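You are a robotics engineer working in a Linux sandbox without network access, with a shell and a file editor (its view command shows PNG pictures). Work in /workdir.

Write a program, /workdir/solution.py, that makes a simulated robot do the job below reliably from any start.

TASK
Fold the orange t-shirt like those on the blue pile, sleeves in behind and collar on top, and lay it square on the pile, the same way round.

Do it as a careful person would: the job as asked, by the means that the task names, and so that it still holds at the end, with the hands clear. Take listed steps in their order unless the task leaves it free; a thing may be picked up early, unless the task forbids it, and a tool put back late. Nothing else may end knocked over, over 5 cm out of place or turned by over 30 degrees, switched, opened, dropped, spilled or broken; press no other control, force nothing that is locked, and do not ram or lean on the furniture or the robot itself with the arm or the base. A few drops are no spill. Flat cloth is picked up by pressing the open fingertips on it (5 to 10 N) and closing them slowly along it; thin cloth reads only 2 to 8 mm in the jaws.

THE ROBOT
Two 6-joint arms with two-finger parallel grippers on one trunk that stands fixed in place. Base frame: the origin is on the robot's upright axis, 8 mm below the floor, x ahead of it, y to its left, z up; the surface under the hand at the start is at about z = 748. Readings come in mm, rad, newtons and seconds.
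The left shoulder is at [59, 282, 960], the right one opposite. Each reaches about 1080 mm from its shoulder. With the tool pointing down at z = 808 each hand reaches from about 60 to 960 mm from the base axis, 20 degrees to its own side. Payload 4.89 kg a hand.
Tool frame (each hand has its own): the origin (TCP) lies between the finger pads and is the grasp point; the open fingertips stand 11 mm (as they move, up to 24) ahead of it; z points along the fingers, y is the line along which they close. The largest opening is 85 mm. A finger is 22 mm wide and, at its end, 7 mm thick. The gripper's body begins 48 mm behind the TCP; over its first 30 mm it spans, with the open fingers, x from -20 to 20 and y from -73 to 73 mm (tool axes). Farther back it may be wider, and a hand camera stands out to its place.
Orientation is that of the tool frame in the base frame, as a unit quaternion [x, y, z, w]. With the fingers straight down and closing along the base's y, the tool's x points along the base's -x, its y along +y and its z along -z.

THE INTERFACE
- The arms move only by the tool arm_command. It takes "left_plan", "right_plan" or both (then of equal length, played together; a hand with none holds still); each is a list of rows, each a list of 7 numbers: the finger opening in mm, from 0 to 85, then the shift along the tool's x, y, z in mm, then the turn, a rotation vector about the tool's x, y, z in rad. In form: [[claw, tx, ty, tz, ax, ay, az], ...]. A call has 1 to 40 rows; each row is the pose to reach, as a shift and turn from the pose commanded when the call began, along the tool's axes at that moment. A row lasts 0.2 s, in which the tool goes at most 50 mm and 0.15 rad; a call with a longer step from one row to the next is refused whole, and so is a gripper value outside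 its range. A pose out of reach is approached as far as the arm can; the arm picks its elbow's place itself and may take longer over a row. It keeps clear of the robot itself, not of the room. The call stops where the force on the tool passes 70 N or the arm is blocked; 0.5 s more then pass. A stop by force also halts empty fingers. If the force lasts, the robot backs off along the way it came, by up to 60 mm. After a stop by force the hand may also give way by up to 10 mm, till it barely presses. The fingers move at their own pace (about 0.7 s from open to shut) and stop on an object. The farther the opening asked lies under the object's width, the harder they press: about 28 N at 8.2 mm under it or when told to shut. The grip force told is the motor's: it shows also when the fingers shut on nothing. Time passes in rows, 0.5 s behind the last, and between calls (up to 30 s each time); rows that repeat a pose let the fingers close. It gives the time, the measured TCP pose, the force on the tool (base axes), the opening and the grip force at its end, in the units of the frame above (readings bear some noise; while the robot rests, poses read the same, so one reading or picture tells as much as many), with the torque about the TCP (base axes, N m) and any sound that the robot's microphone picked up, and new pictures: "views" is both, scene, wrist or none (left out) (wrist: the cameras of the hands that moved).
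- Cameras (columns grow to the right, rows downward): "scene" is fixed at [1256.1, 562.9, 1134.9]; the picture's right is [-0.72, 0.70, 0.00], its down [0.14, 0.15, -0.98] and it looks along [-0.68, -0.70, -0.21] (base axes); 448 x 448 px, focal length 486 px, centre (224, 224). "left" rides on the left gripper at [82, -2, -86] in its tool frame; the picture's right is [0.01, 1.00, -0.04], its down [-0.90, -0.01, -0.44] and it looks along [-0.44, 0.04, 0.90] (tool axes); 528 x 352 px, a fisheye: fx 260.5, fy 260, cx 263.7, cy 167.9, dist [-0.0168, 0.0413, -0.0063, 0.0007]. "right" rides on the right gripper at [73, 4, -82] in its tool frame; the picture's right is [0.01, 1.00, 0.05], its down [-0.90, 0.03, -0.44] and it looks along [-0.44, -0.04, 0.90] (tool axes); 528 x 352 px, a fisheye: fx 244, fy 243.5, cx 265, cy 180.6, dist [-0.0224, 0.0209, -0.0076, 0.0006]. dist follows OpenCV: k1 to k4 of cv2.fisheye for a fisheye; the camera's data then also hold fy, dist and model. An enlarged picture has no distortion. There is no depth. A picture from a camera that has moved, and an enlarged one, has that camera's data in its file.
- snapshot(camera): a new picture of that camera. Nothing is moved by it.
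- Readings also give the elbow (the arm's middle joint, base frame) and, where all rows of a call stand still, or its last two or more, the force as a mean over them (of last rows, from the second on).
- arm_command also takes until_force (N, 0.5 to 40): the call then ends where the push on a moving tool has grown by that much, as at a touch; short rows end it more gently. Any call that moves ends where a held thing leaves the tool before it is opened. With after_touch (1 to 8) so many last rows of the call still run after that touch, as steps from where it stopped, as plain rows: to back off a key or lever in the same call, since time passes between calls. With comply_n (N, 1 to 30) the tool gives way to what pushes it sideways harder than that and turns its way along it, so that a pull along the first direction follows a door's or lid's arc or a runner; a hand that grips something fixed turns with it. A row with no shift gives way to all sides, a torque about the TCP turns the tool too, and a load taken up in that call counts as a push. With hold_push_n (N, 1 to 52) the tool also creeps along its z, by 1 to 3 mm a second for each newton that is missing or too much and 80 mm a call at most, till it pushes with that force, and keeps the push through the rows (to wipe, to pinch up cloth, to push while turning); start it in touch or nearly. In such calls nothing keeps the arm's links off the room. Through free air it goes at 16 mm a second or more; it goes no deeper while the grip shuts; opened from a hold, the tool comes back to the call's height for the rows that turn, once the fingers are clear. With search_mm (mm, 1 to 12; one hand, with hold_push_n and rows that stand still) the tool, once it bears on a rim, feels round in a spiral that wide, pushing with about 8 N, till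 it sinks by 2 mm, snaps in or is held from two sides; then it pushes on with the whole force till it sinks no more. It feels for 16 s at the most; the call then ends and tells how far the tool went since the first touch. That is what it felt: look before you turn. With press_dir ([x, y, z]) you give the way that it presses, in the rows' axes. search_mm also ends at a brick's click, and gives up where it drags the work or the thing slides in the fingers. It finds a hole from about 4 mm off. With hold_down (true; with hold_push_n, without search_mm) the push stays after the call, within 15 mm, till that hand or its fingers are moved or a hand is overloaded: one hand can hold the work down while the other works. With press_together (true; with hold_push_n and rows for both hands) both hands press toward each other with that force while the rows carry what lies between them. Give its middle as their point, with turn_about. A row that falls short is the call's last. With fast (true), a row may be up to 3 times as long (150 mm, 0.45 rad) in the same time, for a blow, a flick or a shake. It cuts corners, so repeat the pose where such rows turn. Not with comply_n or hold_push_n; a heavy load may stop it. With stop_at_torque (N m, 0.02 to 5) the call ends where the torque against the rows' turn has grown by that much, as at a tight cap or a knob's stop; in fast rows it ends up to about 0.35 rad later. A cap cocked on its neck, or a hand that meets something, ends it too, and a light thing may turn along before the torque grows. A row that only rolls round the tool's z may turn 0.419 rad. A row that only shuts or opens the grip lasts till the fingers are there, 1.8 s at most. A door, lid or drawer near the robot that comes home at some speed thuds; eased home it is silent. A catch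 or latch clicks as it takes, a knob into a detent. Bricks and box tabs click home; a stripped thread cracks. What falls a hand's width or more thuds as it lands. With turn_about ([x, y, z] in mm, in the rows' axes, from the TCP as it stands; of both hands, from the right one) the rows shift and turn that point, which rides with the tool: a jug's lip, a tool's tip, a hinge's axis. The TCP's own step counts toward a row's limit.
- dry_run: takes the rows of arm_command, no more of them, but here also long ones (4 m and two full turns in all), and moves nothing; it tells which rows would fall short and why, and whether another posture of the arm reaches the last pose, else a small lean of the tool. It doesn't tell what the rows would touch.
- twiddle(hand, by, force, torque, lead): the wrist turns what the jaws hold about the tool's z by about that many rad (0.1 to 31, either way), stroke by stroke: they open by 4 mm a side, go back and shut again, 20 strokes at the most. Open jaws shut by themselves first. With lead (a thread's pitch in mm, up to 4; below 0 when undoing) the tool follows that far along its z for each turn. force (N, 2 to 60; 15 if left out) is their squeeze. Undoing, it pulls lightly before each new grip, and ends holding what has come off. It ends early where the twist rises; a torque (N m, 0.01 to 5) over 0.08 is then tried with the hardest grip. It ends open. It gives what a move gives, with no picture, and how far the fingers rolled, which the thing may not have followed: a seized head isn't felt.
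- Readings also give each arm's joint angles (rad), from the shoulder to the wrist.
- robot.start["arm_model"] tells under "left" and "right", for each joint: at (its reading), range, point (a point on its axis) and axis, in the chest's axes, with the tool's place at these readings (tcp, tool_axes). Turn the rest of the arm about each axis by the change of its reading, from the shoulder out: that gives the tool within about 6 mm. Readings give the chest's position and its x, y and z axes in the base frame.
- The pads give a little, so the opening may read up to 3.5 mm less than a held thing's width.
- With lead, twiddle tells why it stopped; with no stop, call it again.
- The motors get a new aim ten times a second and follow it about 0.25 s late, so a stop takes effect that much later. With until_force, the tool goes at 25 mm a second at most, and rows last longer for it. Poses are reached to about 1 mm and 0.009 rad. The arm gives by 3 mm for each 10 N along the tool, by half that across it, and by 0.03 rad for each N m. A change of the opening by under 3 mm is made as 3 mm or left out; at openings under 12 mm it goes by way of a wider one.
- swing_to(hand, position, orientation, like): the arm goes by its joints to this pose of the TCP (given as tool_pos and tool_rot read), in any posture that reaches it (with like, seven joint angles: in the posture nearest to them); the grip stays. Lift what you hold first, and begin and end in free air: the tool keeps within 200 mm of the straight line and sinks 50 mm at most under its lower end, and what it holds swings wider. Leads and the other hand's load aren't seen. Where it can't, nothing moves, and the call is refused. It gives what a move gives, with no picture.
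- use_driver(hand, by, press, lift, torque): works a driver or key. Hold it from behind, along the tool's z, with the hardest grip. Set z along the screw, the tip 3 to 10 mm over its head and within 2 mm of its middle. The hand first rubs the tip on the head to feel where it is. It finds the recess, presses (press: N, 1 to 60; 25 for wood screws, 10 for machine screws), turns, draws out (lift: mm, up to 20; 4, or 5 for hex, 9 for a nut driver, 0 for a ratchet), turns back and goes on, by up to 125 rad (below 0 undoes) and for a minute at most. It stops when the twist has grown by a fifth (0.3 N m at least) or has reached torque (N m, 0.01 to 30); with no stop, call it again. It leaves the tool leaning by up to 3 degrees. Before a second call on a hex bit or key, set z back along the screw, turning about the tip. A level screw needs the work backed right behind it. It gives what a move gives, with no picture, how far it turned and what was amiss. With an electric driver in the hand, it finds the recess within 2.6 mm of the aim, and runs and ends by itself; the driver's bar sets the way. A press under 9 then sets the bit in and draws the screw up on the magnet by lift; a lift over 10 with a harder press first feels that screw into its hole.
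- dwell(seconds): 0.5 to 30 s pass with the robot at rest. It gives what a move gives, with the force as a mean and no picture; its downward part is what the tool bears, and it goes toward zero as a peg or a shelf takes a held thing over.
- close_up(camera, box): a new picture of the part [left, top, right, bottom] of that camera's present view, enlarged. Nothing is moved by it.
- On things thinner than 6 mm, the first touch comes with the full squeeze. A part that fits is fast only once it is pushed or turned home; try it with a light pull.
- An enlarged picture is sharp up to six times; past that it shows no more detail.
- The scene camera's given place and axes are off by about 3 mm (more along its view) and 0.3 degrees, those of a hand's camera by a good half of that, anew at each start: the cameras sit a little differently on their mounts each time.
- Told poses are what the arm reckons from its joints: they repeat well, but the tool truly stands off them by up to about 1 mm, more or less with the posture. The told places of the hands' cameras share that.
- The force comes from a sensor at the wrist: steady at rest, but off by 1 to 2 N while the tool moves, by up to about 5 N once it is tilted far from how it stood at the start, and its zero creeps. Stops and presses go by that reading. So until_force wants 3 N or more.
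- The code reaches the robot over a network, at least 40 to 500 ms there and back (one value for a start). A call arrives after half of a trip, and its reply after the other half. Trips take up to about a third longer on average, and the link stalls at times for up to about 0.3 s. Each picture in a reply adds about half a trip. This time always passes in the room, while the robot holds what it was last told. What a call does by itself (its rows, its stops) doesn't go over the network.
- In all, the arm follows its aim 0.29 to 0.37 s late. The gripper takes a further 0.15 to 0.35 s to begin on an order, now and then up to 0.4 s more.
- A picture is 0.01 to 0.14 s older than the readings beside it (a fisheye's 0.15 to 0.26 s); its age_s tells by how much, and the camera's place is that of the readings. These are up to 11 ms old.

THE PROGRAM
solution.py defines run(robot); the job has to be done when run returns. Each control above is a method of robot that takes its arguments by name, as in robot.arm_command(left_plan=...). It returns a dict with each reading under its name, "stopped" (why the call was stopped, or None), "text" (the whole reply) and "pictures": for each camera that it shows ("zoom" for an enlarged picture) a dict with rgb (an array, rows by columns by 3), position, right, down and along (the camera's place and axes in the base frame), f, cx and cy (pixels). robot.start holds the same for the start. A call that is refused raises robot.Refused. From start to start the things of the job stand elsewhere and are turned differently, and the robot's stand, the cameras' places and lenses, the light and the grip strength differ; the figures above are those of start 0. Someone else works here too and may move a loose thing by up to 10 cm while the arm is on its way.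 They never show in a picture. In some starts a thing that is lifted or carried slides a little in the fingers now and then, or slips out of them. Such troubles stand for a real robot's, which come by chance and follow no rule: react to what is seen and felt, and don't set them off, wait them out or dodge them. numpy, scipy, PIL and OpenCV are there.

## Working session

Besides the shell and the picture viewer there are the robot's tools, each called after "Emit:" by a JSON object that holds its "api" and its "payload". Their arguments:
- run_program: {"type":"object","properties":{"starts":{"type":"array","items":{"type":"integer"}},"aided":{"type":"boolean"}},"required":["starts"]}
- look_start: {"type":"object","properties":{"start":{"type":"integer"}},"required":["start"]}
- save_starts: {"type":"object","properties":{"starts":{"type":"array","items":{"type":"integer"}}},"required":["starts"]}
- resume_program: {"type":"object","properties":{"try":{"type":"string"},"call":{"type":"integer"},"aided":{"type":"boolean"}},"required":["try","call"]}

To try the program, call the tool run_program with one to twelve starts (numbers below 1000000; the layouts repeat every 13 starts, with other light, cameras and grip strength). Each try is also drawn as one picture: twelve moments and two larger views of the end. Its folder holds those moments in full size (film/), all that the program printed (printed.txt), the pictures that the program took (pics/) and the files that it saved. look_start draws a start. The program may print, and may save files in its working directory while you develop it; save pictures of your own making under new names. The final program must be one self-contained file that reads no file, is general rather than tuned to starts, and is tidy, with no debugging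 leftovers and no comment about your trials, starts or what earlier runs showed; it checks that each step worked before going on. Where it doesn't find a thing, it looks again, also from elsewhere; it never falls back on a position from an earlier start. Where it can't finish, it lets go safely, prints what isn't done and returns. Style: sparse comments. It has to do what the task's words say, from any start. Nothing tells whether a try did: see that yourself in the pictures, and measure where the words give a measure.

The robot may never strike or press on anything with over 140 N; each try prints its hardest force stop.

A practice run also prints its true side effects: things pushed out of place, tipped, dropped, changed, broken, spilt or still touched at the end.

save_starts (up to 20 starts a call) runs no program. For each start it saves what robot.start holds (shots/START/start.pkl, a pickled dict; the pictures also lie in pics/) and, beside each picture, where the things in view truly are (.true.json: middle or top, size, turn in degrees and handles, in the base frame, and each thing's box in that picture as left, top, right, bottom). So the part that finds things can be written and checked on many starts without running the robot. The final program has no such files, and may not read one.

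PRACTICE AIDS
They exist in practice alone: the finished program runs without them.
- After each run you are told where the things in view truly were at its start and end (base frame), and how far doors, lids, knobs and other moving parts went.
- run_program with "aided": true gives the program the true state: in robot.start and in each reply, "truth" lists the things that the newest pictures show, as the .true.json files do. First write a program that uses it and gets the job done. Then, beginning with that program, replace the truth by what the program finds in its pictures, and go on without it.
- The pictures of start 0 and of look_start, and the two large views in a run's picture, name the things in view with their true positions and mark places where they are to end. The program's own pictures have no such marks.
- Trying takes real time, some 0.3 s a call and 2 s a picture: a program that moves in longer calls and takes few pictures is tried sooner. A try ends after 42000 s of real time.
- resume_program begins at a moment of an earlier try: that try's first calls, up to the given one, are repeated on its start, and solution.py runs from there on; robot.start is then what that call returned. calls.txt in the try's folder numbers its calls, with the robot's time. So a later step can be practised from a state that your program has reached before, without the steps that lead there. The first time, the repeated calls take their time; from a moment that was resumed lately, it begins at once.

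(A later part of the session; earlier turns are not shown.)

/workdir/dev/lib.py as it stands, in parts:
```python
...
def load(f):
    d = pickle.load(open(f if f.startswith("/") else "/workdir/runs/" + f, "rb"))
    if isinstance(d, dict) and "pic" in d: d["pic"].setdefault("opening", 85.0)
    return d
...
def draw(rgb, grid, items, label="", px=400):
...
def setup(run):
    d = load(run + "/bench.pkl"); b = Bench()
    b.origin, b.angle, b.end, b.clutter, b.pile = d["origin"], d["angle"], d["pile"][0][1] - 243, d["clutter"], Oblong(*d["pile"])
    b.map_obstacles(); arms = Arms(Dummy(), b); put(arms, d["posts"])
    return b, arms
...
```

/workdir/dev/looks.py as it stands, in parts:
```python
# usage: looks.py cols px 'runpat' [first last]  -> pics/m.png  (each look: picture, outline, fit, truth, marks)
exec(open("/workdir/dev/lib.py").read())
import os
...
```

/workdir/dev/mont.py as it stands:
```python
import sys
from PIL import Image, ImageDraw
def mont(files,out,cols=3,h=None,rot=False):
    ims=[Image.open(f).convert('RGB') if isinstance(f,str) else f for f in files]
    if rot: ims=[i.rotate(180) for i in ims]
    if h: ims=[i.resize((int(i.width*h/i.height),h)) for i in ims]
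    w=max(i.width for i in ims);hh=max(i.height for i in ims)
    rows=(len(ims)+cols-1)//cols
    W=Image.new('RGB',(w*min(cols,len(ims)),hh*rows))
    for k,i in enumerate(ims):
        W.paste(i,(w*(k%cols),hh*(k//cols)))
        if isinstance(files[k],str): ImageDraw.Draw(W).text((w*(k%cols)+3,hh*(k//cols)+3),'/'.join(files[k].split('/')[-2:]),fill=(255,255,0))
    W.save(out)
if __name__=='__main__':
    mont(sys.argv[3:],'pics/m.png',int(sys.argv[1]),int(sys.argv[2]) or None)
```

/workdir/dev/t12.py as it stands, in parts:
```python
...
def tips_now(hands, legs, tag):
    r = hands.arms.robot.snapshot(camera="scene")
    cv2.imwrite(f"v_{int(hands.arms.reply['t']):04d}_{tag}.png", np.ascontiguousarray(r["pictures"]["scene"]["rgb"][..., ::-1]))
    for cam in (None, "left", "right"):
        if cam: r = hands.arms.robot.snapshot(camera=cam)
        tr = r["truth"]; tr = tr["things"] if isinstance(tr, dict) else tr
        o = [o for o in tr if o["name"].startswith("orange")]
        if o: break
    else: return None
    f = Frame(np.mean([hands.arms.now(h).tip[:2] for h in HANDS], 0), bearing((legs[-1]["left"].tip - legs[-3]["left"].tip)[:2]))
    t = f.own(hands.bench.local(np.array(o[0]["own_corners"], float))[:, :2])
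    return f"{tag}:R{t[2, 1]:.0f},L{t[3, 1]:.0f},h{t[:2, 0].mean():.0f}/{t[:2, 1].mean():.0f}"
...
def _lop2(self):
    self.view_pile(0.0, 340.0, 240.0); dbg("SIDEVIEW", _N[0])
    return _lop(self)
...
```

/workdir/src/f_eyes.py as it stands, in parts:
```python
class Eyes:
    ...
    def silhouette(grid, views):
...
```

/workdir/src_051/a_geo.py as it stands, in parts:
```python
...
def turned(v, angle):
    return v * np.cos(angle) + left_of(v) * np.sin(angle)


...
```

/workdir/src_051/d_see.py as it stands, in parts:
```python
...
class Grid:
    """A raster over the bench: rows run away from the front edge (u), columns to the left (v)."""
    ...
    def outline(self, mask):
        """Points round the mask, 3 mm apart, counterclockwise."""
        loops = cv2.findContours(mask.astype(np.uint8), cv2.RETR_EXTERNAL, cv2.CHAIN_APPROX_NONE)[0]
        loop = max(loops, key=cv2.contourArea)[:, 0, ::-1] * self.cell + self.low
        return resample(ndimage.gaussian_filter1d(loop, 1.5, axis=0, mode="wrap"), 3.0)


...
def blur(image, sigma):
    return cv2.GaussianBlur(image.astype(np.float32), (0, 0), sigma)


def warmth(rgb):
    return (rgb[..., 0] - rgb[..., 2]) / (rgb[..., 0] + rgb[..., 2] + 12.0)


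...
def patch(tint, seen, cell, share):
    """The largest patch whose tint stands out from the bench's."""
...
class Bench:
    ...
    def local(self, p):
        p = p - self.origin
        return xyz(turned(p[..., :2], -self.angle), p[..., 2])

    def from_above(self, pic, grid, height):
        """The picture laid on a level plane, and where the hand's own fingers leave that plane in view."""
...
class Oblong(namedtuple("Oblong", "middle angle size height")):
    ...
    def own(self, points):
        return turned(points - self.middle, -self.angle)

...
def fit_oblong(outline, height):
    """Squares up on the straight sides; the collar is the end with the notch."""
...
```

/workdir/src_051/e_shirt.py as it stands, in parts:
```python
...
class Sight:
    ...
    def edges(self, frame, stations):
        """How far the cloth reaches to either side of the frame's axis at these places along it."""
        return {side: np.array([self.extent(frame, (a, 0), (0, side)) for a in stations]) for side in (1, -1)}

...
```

Emit:
{"api": "run_program", "payload": {"starts": [2008,2013,2012,2006,208,209,197,198,200,202,204,207], "aided": true}}

```text
start 2008: the program ran to its end; ended at 582 s after 208 calls; force stops 0; side effects: none; picture: runs/052_start2008/film.png
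truly, at the start (base frame, mm): orange t-shirt middle [749.0, 13.0, 767.0], its own corners (two of the hem, then the upper outer ends) [[763.0, 0.0, 743.0], [752.0, 66.0, 743.0], [744.0, 107.0, 747.0], [785.0, -79.0, 742.0]], the middle of its top edge [789.0, 120.0, 743.0], 24% lying open; shade ring middle [788.0, 353.0, 750.0], turned 18.0 degrees; shade ring middle [713.0, 406.0, 750.0], turned 23.0 degrees; shade ring middle [863.0, 375.0, 750.0], turned 17.0 degrees; folded blue t-shirt middle [714.0, -375.0, 773.0], turned -98.0 degrees; enamel shade middle [790.0, 490.0, 755.0], turned -9.0 degrees; folded blue t-shirt middle [724.0, -384.0, 751.0], turned -100.0 degrees
truly, at the end (base frame, mm): orange t-shirt middle [708.0, -377.0, 795.0], its own corners (two of the hem, then the upper outer ends) [[798.0, -368.0, 793.0], [771.0, -404.0, 790.0], [739.0, -360.0, 802.0], [718.0, -370.0, 788.0]], the middle of its top edge [821.0, -398.0, 794.0], 28% lying open; folded blue t-shirt middle [714.0, -375.0, 773.0], turned -98.0 degrees
last B
top l F:R22,L25,h6/-4 A:R23,L22,h7/-3 B:R17,L17,h9/-1 C:R21,L30,h11/-0 D:R21,L-8,h14/6 E:R22,L-10,h16/11 F:R24,L2,h17/11
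FINAL far/left [10.  6.] near/right [ 0. 16.] size [222. 199.] turn -5 top 34
FINAL far/left [11.  6.] near/right [ 0. 10.] size [225. 196.] turn -5 top 34
Done: the folded shirt lies square on the pile.

start 2013: the program ran to its end; ended at 494 s after 193 calls; force stops 0; side effects: none; picture: runs/052_start2013/film.png
truly, at the start (base frame, mm): orange t-shirt middle [828.0, -228.0, 756.0], its own corners (two of the hem, then the upper outer ends) [[847.0, -231.0, 731.0], [801.0, -182.0, 732.0], [772.0, -152.0, 736.0], [909.0, -286.0, 731.0]], the middle of its top edge [802.0, -116.0, 732.0], 24% lying open; shade ring middle [672.0, 166.0, 739.0], turned 30.0 degrees; shade ring middle [749.0, 166.0, 739.0], turned 0.0 degrees; enamel shade middle [738.0, 314.0, 743.0], turned -4.0 degrees; folded blue t-shirt middle [739.0, -555.0, 761.0], turned -92.0 degrees; shade ring middle [878.0, 218.0, 739.0], turned -39.0 degrees; folded blue t-shirt middle [750.0, -563.0, 740.0], turned -95.0 degrees; enamel shade middle [695.0, 473.0, 743.0], turned -17.0 degrees
truly, at the end (base frame, mm): orange t-shirt middle [725.0, -553.0, 785.0], its own corners (two of the hem, then the upper outer ends) [[805.0, -533.0, 778.0], [803.0, -565.0, 782.0], [719.0, -642.0, 774.0], [743.0, -535.0, 778.0]], the middle of its top edge [832.0, -551.0, 773.0], 27% lying open; enamel shade middle [695.0, 473.0, 743.0], turned -17.0 degrees
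last D
top l E:R-77,L14,h22/-2 F:R-75,L36,h23/-1 A:R-71,L50,h24/-1 B:R-68,L18,h25/2 C:R-57,L27,h26/0 D:R-93,L11,h27/2 E:R-79,L29,h27/4
FINAL far/left [ 1. 11.] near/right [ 6. -2.] size [228. 191.] turn 4 top 33
Done: the folded shirt lies square on the pile.

start 2012: the program ran to its end; ended at 562 s after 214 calls; force stops 0; side effects: none; picture: runs/052_start2012/film.png
truly, at the start (base frame, mm): orange t-shirt middle [835.0, -235.0, 774.0], its own corners (two of the hem, then the upper outer ends) [[853.0, -242.0, 750.0], [819.0, -184.0, 750.0], [797.0, -148.0, 754.0], [902.0, -308.0, 749.0]], the middle of its top edge [834.0, -120.0, 750.0], 24% lying open; shade ring middle [776.0, 228.0, 757.0], turned -3.0 degrees; folded blue t-shirt middle [763.0, -537.0, 780.0], turned -100.0 degrees; folded blue t-shirt middle [772.0, -547.0, 758.0], turned -103.0 degrees; shade ring middle [865.0, 158.0, 757.0], turned -7.0 degrees; enamel shade middle [858.0, 334.0, 762.0], turned -4.0 degrees
truly, at the end (base frame, mm): orange t-shirt middle [751.0, -537.0, 803.0], its own corners (two of the hem, then the upper outer ends) [[833.0, -529.0, 803.0], [815.0, -576.0, 802.0], [788.0, -499.0, 815.0], [755.0, -479.0, 799.0]], the middle of its top edge [855.0, -571.0, 796.0], 27% lying open
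last B
top l E:R14,L70,h24/9 F:R19,L84,h25/5 A:R18,L74,h26/5 B:R15,L43,h27/7 C:R26,L51,h27/5 D:R39,L24,h28/5 E:R44,L47,h28/6
FINAL far/left [9. 2.] near/right [ 6. 12.] size [224. 192.] turn -4 top 34
Done: the folded shirt lies square on the pile.

start 2006: the program ran to its end; ended at 539 s after 204 calls; force stops 0; side effects: none; picture: runs/052_start2006/film.png
truly, at the start (base frame, mm): orange t-shirt middle [850.0, -173.0, 771.0], its own corners (two of the hem, then the upper outer ends) [[869.0, -177.0, 747.0], [829.0, -124.0, 747.0], [803.0, -90.0, 751.0], [924.0, -239.0, 746.0]], the middle of its top edge [838.0, -58.0, 747.0], 24% lying open; shade ring middle [703.0, 231.0, 754.0], turned 40.0 degrees; folded blue t-shirt middle [742.0, -498.0, 777.0], turned -95.0 degrees; folded blue t-shirt middle [752.0, -506.0, 755.0], turned -97.0 degrees; shade ring middle [776.0, 199.0, 754.0], turned -41.0 degrees; enamel shade middle [780.0, 346.0, 758.0], turned 40.0 degrees; shade ring middle [888.0, 196.0, 754.0], turned -14.0 degrees
truly, at the end (base frame, mm): orange t-shirt middle [727.0, -499.0, 800.0], its own corners (two of the hem, then the upper outer ends) [[807.0, -473.0, 795.0], [800.0, -531.0, 797.0], [749.0, -479.0, 812.0], [744.0, -458.0, 796.0]], the middle of its top edge [834.0, -514.0, 795.0], 28% lying open
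last D
top l C:R45,L54,h-1/-5 D:R32,L21,h4/-0 E:R18,L56,h5/4 F:R21,L66,h5/5 A:R19,L67,h6/5 B:R14,L56,h7/6 C:R11,L61,h7/6
FINAL far/left [0. 9.] near/right [ 7. 10.] size [227. 204.] turn 0 top 33
Done: the folded shirt lies square on the pile.

start 208: the program ran to its end; ended at 593 s after 238 calls; force stops 0; side effects: none; picture: runs/052_start208/film.png
truly, at the start (base frame, mm): orange t-shirt middle [906.0, -282.0, 774.0], its own corners (two of the hem, then the upper outer ends) [[920.0, -295.0, 749.0], [911.0, -229.0, 749.0], [904.0, -187.0, 753.0], [938.0, -375.0, 749.0]], the middle of its top edge [950.0, -176.0, 749.0], 24% lying open; shade ring middle [767.0, 145.0, 757.0], turned 34.0 degrees; enamel shade middle [840.0, 265.0, 761.0], turned -52.0 degrees; shade ring middle [874.0, 114.0, 757.0], turned -17.0 degrees; enamel shade middle [890.0, 436.0, 761.0], turned -10.0 degrees; shade ring middle [999.0, 124.0, 757.0], turned -46.0 degrees; folded blue t-shirt middle [751.0, -605.0, 779.0], turned -101.0 degrees
truly, at the end (base frame, mm): orange t-shirt middle [739.0, -604.0, 802.0], its own corners (two of the hem, then the upper outer ends) [[827.0, -600.0, 798.0], [816.0, -651.0, 799.0], [739.0, -664.0, 799.0], [733.0, -523.0, 797.0]], the middle of its top edge [849.0, -641.0, 791.0], 26% lying open
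last B
top l C:R33,L101,h1/-3 D:R-82,L91,h3/-0 E:R-67,L94,h4/1 F:R-69,L102,h4/2 A:R-64,L101,h4/2 B:R-63,L85,h5/3 C:R-40,L91,h7/2
FINAL far/left [ 9. 14.] near/right [-0. 14.] size [226. 201.] turn -6 top 30
FINAL far/left [10.  0.] near/right [-0.  4.] size [227. 187.] turn -2 top 34
Done: the folded shirt lies square on the pile.

start 209: the program ran to its end; ended at 609 s after 229 calls; force stops 0; side effects: none; picture: runs/052_start209/film.png
truly, at the start (base frame, mm): orange t-shirt middle [824.0, -247.0, 760.0], its own corners (two of the hem, then the upper outer ends) [[830.0, -265.0, 736.0], [852.0, -202.0, 736.0], [864.0, -162.0, 740.0], [811.0, -345.0, 736.0]], the middle of its top edge [910.0, -172.0, 736.0], 24% lying open; folded blue t-shirt middle [591.0, -539.0, 766.0], turned -130.0 degrees; folded blue t-shirt middle [594.0, -552.0, 745.0], turned -133.0 degrees
truly, at the end (base frame, mm): orange t-shirt middle [575.0, -538.0, 790.0], its own corners (two of the hem, then the upper outer ends) [[662.0, -553.0, 790.0], [610.0, -601.0, 783.0], [639.0, -522.0, 792.0], [572.0, -569.0, 785.0]], the middle of its top edge [659.0, -625.0, 787.0], 26% lying open; folded blue t-shirt middle [591.0, -539.0, 766.0], turned -130.0 degrees; folded blue t-shirt middle [594.0, -552.0, 745.0], turned -133.0 degrees
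last B
top l F:R58,L-8,h-0/-7 A:R60,L-17,h1/-8 B:R39,L-17,h-2/-1 C:R39,L5,h-2/-0 D:R34,L-40,h3/10 E:R34,L-30,h5/13 F:R45,L-9,h5/7
FINAL far/left [10. -6.] near/right [7. 4.] size [234. 180.] turn -2 top 37
Done: the folded shirt lies square on the pile.

start 197: the program ran to its end; ended at 544 s after 201 calls; force stops 0; side effects: none; picture: runs/052_start197/film.png
truly, at the start (base frame, mm): orange t-shirt middle [771.0, 229.0, 768.0], its own corners (two of the hem, then the upper outer ends) [[789.0, 233.0, 744.0], [730.0, 263.0, 744.0], [692.0, 282.0, 748.0], [866.0, 203.0, 743.0]], the middle of its top edge [708.0, 326.0, 744.0], 24% lying open; shade ring middle [575.0, 554.0, 751.0], turned 86.0 degrees; shade ring middle [449.0, 487.0, 751.0], turned 21.0 degrees; shade ring middle [629.0, 621.0, 751.0], turned 16.0 degrees; enamel shade middle [468.0, 665.0, 756.0], turned 78.0 degrees
truly, at the end (base frame, mm): orange t-shirt middle [944.0, -53.0, 797.0], its own corners (two of the hem, then the upper outer ends) [[1008.0, 8.0, 795.0], [1017.0, -38.0, 798.0], [995.0, -64.0, 800.0], [904.0, -23.0, 793.0]], the middle of its top edge [1025.0, -7.0, 786.0], 26% lying open; shade ring middle [449.0, 487.0, 751.0], turned 21.0 degrees; shade ring middle [575.0, 554.0, 751.0], turned 86.0 degrees; enamel shade middle [468.0, 665.0, 756.0], turned 78.0 degrees; shade ring middle [629.0, 621.0, 751.0], turned 16.0 degrees
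last D
top l C:R-9,L13,h3/-11 D:R-29,L34,h9/-5 E:R-29,L48,h11/-3 F:R-22,L73,h12/-3 A:R-19,L73,h13/-4 B:R-30,L45,h14/-2 C:R-20,L56,h16/-3
FINAL far/left [-6.  7.] near/right [-4.  5.] size [208. 195.] turn -1 top 32
Done: the folded shirt lies square on the pile.

start 198: the program ran to its end; ended at 583 s after 220 calls; force stops 0; side effects: none; picture: runs/052_start198/film.png
truly, at the start (base frame, mm): orange t-shirt middle [759.0, 43.0, 773.0], its own corners (two of the hem, then the upper outer ends) [[778.0, 43.0, 748.0], [728.0, 87.0, 748.0], [695.0, 114.0, 752.0], [845.0, -5.0, 748.0]], the middle of its top edge [722.0, 152.0, 748.0], 24% lying open; shade ring middle [565.0, 413.0, 756.0], turned 20.0 degrees; shade ring middle [687.0, 388.0, 756.0], turned -22.0 degrees; enamel shade middle [648.0, 552.0, 760.0], turned 16.0 degrees; shade ring middle [801.0, 478.0, 756.0], turned -45.0 degrees; folded blue t-shirt middle [845.0, -293.0, 778.0], turned -78.0 degrees; folded blue t-shirt middle [857.0, -299.0, 757.0], turned -81.0 degrees
truly, at the end (base frame, mm): orange t-shirt middle [836.0, -297.0, 800.0], its own corners (two of the hem, then the upper outer ends) [[917.0, -273.0, 798.0], [922.0, -331.0, 799.0], [870.0, -350.0, 797.0], [816.0, -203.0, 772.0]], the middle of its top edge [948.0, -268.0, 790.0], 27% lying open; shade ring middle [565.0, 413.0, 756.0], turned 20.0 degrees; enamel shade middle [648.0, 552.0, 760.0], turned 16.0 degrees; shade ring middle [687.0, 388.0, 756.0], turned -22.0 degrees
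last D
top r D:R68,L0,h8/-28 E:R-86,L71,h12/-33 F:R-91,L80,h13/-31 A:R-84,L79,h13/-28 B:R-42,L76,h17/-30 C:R-74,L63,h17/-32 D:R-54,L89,h18/-35
FINAL far/left [ 3. 18.] near/right [ 4. 11.] size [222. 212.] turn 3 top 31
FINAL far/left [7. 2.] near/right [4. 2.] size [226. 189.] turn 3 top 32
Done: the folded shirt lies square on the pile.

start 200: the program ran to its end; ended at 568 s after 226 calls; force stops 0; side effects: none; picture: runs/052_start200/film.png
truly, at the start (base frame, mm): orange t-shirt middle [846.0, -219.0, 767.0], its own corners (two of the hem, then the upper outer ends) [[856.0, -235.0, 742.0], [865.0, -169.0, 743.0], [870.0, -127.0, 747.0], [853.0, -317.0, 742.0]], the middle of its top edge [917.0, -128.0, 743.0], 24% lying open; folded blue t-shirt middle [679.0, -598.0, 772.0], turned -103.0 degrees; folded blue t-shirt middle [688.0, -608.0, 751.0], turned -106.0 degrees; shade ring middle [749.0, 100.0, 750.0], turned -4.0 degrees
truly, at the end (base frame, mm): orange t-shirt middle [671.0, -591.0, 796.0], its own corners (two of the hem, then the upper outer ends) [[745.0, -618.0, 795.0], [737.0, -674.0, 790.0], [695.0, -564.0, 793.0], [697.0, -563.0, 799.0]], the middle of its top edge [783.0, -605.0, 789.0], 27% lying open; folded blue t-shirt middle [679.0, -598.0, 772.0], turned -103.0 degrees
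last D
top r A:R45,L-45,h11/-16 B:R49,L-41,h13/-26 C:R51,L-34,h15/-26 D:R56,L-1,h18/-36 E:R23,L23,h25/-39 F:R-5,L23,h26/-39 A:R7,L30,h26/-40
FINAL far/left [ 6. 18.] near/right [1. 4.] size [223. 204.] turn 2 top 37
FINAL far/left [ 6. 10.] near/right [0. 4.] size [225. 197.] turn 1 top 38
Done: the folded shirt lies square on the pile.

start 202: the program ran to its end; ended at 574 s after 213 calls; force stops 0; side effects: none; picture: runs/052_start202/film.png
truly, at the start (base frame, mm): orange t-shirt middle [786.0, 75.0, 775.0], its own corners (two of the hem, then the upper outer ends) [[804.0, 70.0, 750.0], [767.0, 125.0, 750.0], [742.0, 160.0, 754.0], [857.0, 7.0, 750.0]], the middle of its top edge [778.0, 190.0, 750.0], 24% lying open; folded blue t-shirt middle [834.0, -314.0, 780.0], turned -82.0 degrees; folded blue t-shirt middle [845.0, -320.0, 759.0], turned -85.0 degrees; shade ring middle [721.0, 385.0, 758.0], turned 4.0 degrees; shade ring middle [641.0, 442.0, 758.0], turned -38.0 degrees; shade ring middle [827.0, 419.0, 758.0], turned 1.0 degrees; enamel shade middle [697.0, 543.0, 762.0], turned 50.0 degrees
truly, at the end (base frame, mm): orange t-shirt middle [823.0, -316.0, 802.0], its own corners (two of the hem, then the upper outer ends) [[908.0, -300.0, 800.0], [904.0, -346.0, 800.0], [864.0, -265.0, 802.0], [836.0, -349.0, 804.0]], the middle of its top edge [933.0, -284.0, 805.0], 28% lying open; shade ring middle [641.0, 442.0, 758.0], turned -38.0 degrees; enamel shade middle [697.0, 543.0, 762.0], turned 50.0 degrees
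last B
top r A:R37,L-45,h3/-5 B:R55,L-46,h6/-11 C:R54,L-48,h10/-13 D:R52,L-37,h15/-23 E:R55,L-31,h20/-30 F:R37,L-35,h20/-29 A:R35,L-37,h20/-29
FINAL far/left [5. 5.] near/right [3. 7.] size [228. 196.] turn 0 top 33
Done: the folded shirt lies square on the pile.

start 204: the program ran to its end; ended at 486 s after 195 calls; force stops 0; side effects: none; picture: runs/052_start204/film.png
truly, at the start (base frame, mm): orange t-shirt middle [767.0, 367.0, 761.0], its own corners (two of the hem, then the upper outer ends) [[786.0, 367.0, 736.0], [734.0, 408.0, 736.0], [700.0, 434.0, 740.0], [856.0, 323.0, 736.0]], the middle of its top edge [725.0, 474.0, 736.0], 24% lying open; shade ring middle [439.0, 594.0, 744.0], turned -26.0 degrees; shade ring middle [506.0, 643.0, 744.0], turned 59.0 degrees; shade ring middle [564.0, 694.0, 744.0], turned 1.0 degrees; enamel shade middle [376.0, 749.0, 748.0], turned 24.0 degrees
truly, at the end (base frame, mm): orange t-shirt middle [892.0, 41.0, 788.0], its own corners (two of the hem, then the upper outer ends) [[960.0, 85.0, 784.0], [981.0, 58.0, 787.0], [893.0, 58.0, 792.0], [865.0, 87.0, 792.0]], the middle of its top edge [988.0, 88.0, 779.0], 27% lying open; shade ring middle [439.0, 594.0, 744.0], turned -26.0 degrees; shade ring middle [506.0, 643.0, 744.0], turned 59.0 degrees; shade ring middle [564.0, 694.0, 744.0], turned 1.0 degrees; enamel shade middle [376.0, 749.0, 748.0], turned 24.0 degrees
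last D
top l A:R32,L102,h6/-12 B:R13,L68,h10/-6 C:R24,L58,h13/-7 D:R5,L39,h15/-2 E:R13,L58,h16/-2 F:R14,L78,h16/-2 A:R15,L76,h16/-2
FINAL far/left [10.  9.] near/right [-3. 14.] size [222. 195.] turn -4 top 35
Done: the folded shirt lies square on the pile.

start 207: the program ran to its end; ended at 485 s after 178 calls; force stops 0; side effects: none; picture: runs/052_start207/film.png
truly, at the start (base frame, mm): orange t-shirt middle [913.0, -241.0, 761.0], its own corners (two of the hem, then the upper outer ends) [[928.0, -253.0, 737.0], [914.0, -187.0, 737.0], [905.0, -146.0, 741.0], [951.0, -332.0, 736.0]], the middle of its top edge [950.0, -132.0, 737.0], 24% lying open; shade ring middle [720.0, 101.0, 744.0], turned -57.0 degrees; folded blue t-shirt middle [744.0, -615.0, 767.0], turned -99.0 degrees; folded blue t-shirt middle [754.0, -624.0, 745.0], turned -101.0 degrees; shade ring middle [838.0, 65.0, 744.0], turned -21.0 degrees; enamel shade middle [830.0, 182.0, 748.0], turned 2.0 degrees
truly, at the end (base frame, mm): orange t-shirt middle [860.0, -189.0, 747.0], its own corners (two of the hem, then the upper outer ends) [[927.0, -207.0, 745.0], [915.0, -266.0, 742.0], [851.0, -186.0, 740.0], [890.0, -179.0, 747.0]], the middle of its top edge [961.0, -227.0, 741.0], 27% lying open
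last D
top r B:R-13,L21,h7/-14 C:R-35,L12,h9/-15 D:R-5,L27,h13/-20 E:R-40,L35,h19/-25 F:R-48,L40,h19/-23 A:R-35,L23,h19/-23 B:R2,L29,h21/-26
EXC RuntimeError would start over ['run:1668', 'put_on_pile:1592', '_no:1857']
```

```bash
cd /workdir; python3 dev/looks.py 8 230 '052*' -2 - && grep -h "MARK {" runs/052_start207/log.txt
```

```text
MARK {'it is too large': np.float64(7.00651603098774)}
```

```bash
cd /workdir && ls -la --time-style=full-iso pics/m.png && diff -r src src_051
```

```text
-rw-r--r-- 1 agent agent 1540059 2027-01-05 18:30:27.838362558 +0000 pics/m.png
diff -r src/f_eyes.py src_051/f_eyes.py
158c158
<     def view_pile(self, lift, aside=0.0, height=400.0):
---
>     def view_pile(self, lift):
160c160
<         self.arms.move({hand: self.post(hand, xyz(pile.middle + [10, aside], height), pile.middle[0] + 230),
---
>         self.arms.move({hand: self.post(hand, xyz(pile.middle + [10, 0], 400.0), pile.middle[0] + 230),
diff -r src/g_cloth.py src_051/g_cloth.py
110c110
<         onward = {h: unit((legs[-1][h].tip - legs[6][h].tip)[:2]) for h in HANDS}
---
>         onward = {h: unit((legs[-1][h].tip - legs[-3][h].tip)[:2]) for h in HANDS}
diff -r src/h_job.py src_051/h_job.py
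147,148c147
<         carried = int(np.sign(frame.own(self.bench.pile.middle)[1]))  # the side toward the pile is best folded last
<         for side in (side for side in (-carried, carried) if side not in self.sides):
---
>         for side in {1, -1} - set(self.sides):
150c149
<             gather = 5 * side * carried
---
>             gather = 5 * side * np.sign(frame.own(self.bench.pile.middle)[1])  # carrying narrows the side toward the pile
162c161
<             for side in sorted(moves, key=lambda side: -min(hands.reach(paths(f, side)), 30)):
---
>             for side in sorted(moves, key=lambda side: -hands.reach(paths(f, side))):
```

View /workdir/pics/m.png

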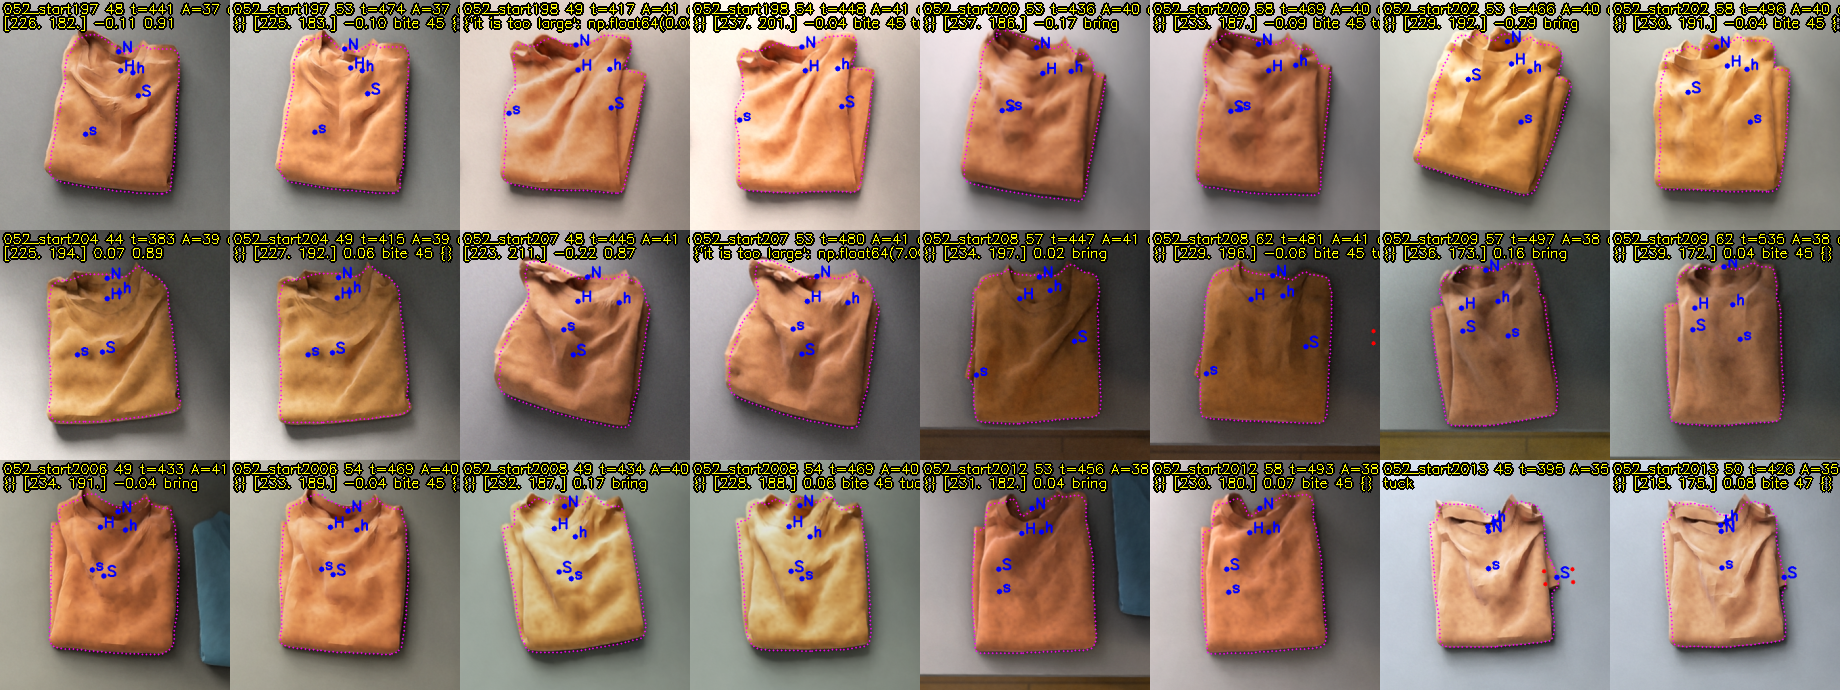

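```bash
cd /workdir && cat > dev/sides.py <<'E'
exec(open('/workdir/dev/lib.py').read())
ims=[]
for d in [d for p in sys.argv[1].split(',') for d in sorted(glob.glob('/workdir/runs/'+p))]:
    b,_=setup(d.split('/')[-1]); L=open(d+'/log.txt').read().split('\n')
    ns=[int(l.split()[1]) for l in L if l.startswith('SIDEVIEW')]
    if not ns: continue
    P=lambda n:load(glob.glob(f'{d}/p{n:03d}_*')[0])
    g=Grid(b.pile.middle-260,b.pile.middle+260,1.0)
    rgb,seen=b.from_above(P(ns[0]-5)['pic'],g,b.pile.height-5); pile=fit_oblong(g.outline(patch(-blur(warmth(rgb),1),seen&(g.points[...,0]>0),1.0,0.5)),b.pile.height)
    for n in ns:
        D=P(n); rgb,seen=b.from_above(D['pic'],g,pile.height); s=Eyes.silhouette(g,[(rgb,seen)]); o=pile.own(s.outline)
        t=[x for x in D['truth'] if x['name'][0]=='o'][0]; t=b.local(np.array(t['own_corners'],float))[3]
        left=o[turned(s.normals,-pile.angle)[:,1]>0.7,1]-pile.size[1]/2
        txt=f"{d[-4:]}/{n} out {o[:,1].max()-pile.size[1]/2:.0f} p35 {np.percentile(left,35):.0f}\ntip {pile.own(t[:2])[1]:.0f} z {t[2]-pile.height:.0f}"
        ims.append(draw(rgb[100:420,100:460],Grid(g.low+100,g.low+[420,460],1.0),[(s.outline[::4],(255,0,255),0)],txt,340))
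mont(ims,'/workdir/pics/m.png',5)
E
python3 dev/looks.py 6 300 '052_start208' -8 -2 && cp pics/m.png pics/m2.png && python3 dev/sides.py '052*' && echo ok
```

```text
ok
```

View /workdir/pics/m.png

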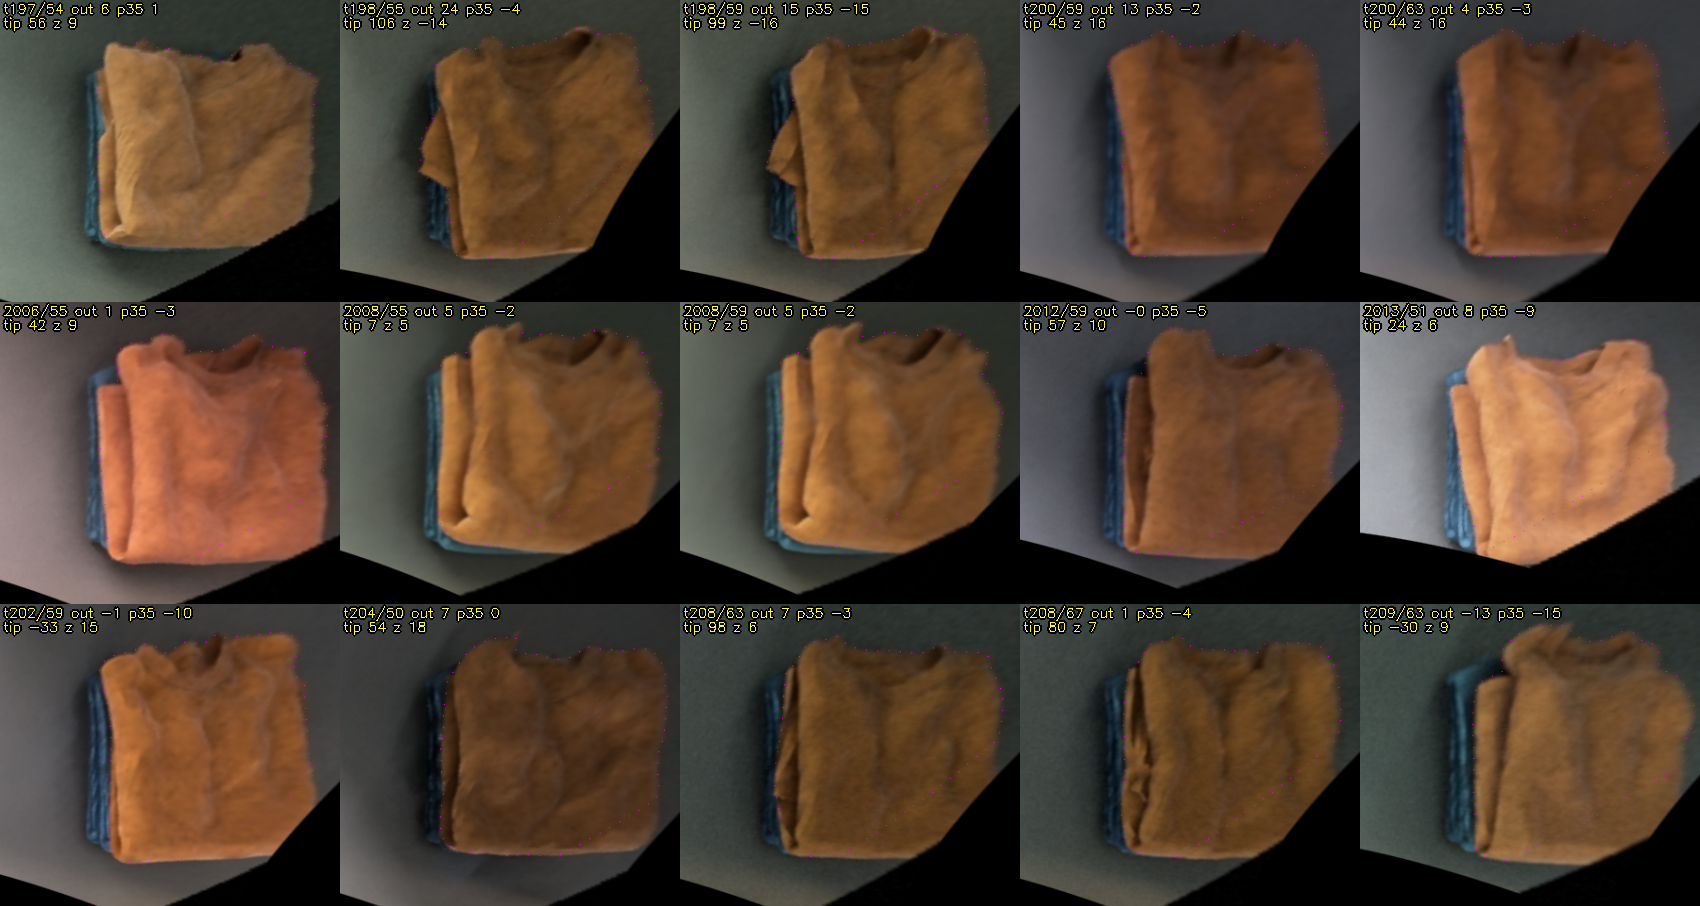

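View /workdir/pics/m2.png

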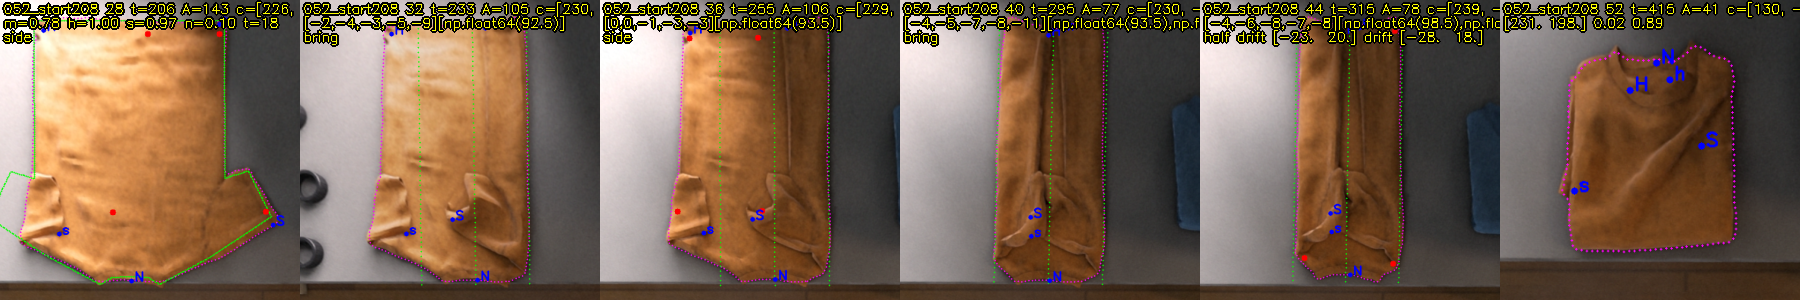

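```bash
cd /workdir && python3 - <<'E'
s=open('dev/sides.py').read()
s=s.replace("        ims.append(","""        T=Eyes.silhouette(g,[b.from_above(P(n+1)['pic'],g,pile.height+18)]); st=range(-70,71,10)
        print(txt.replace('\\n',' '),(s.edges(pile,st)[1]-T.edges(pile,st)[1]).astype(int).tolist())
        ims.append(""")
open('dev/sides.py','w').write(s)
E
python3 dev/sides.py '052*'; grep -n "class Oblong" -A22 src/d_see.py
```

```text
t197/54 out 6 p35 1 tip 56 z 9 [0, 1, -2, -3, -2, -1, 0, -2, -2, -8, -9, -8, -6, -3, -2]
t198/55 out 24 p35 -4 tip 106 z -14 [-6, -6, -7, -7, 2, 12, 8, 11, 11, 10, 5, -5, -14, -15, -15]
t198/59 out 15 p35 -15 tip 99 z -16 [-6, -7, -6, -6, 3, 14, 16, 11, 9, 4, -4, -10, -13, -13, -12]
t200/59 out 13 p35 -2 tip 45 z 16 [-8, -8, -8, -6, -6, -7, -8, -9, -10, -11, -11, -10, -9, -9, -8]
t200/63 out 4 p35 -3 tip 44 z 16 [-8, -8, -8, -7, -7, -6, -7, -9, -10, -10, -10, -12, -11, -9, -7]
2006/55 out 1 p35 -3 tip 42 z 9 [-2, -4, -5, -6, -6, -7, -7, -7, -7, -7, -7, -7, -7, -8, 9]
2008/55 out 5 p35 -2 tip 7 z 5 [-1, 0, 0, -1, -1, -2, -2, -4, -4, -4, -5, -4, -3, 0, 1]
2008/59 out 5 p35 -2 tip 7 z 5 [-1, -2, -2, -1, -2, -2, -3, -4, -4, -5, -5, -5, -3, -1, 0]
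2012/59 out -0 p35 -5 tip 57 z 10 [1, 1, -1, -2, -3, -4, -4, -4, -4, -3, -3, -3, -2, -1, -2]
2013/51 out 8 p35 -9 tip 24 z 6 [-88, -7, -7, -6, -7, -6, -6, -7, -6, -6, -5, -5, -4, -4, 3]
t202/59 out -1 p35 -10 tip -33 z 15 [-9, -9, -9, -9, -11, -12, -13, -13, -15, -15, -15, -15, -13, -12, -10]
t204/50 out 7 p35 0 tip 54 z 18 [0, -2, -2, -4, -2, 2, 2, 2, 3, 1, 1, 3, 2, 1, -1]
t208/63 out 7 p35 -3 tip 98 z 6 [0, 1, 0, -7, -6, -4, 0, 0, -1, -2, -3, -2, -2, 0, 0]
t208/67 out 1 p35 -4 tip 80 z 7 [1, 4, 6, -1, 1, 4, 2, 1, 0, 0, 0, 1, 1, 2, 1]
t209/63 out -13 p35 -15 tip -30 z 9 [-5, -4, -6, -6, -6, -6, -8, -7, -7, -6, -4, -6, -5, -5, 0]
162:class Oblong(namedtuple("Oblong", "middle angle size height")):
163-    """A folded shirt: angle points to its collar, size is (length, width)."""
164-
165-    def own(self, points):
166-        return turned(points - self.middle, -self.angle)
167-
168-    def place(self, points):
169-        return turned(np.asarray(points, float), self.angle) + self.middle
170-
171-    def inside(self, points):
172-        return (self.size / 2 - abs(self.own(points))).min(-1)
173-
174-
175-def fit_oblong(outline, height):
176-    """Squares up on the straight sides; the collar is the end with the notch."""
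177-    sides = unit(np.roll(outline, -6, 0) - np.roll(outline, 6, 0))
178-    angle = np.angle(np.exp(4j * bearing(sides)).sum()) / 4
179-    for _ in range(3):
180-        off = wrap(bearing(sides) - angle, np.pi / 2)
181-        angle += off[abs(off) < max(0.15, np.median(abs(off)))].mean()
182-
183-    def notch(a):
184-        p = turned(outline, -a)
```

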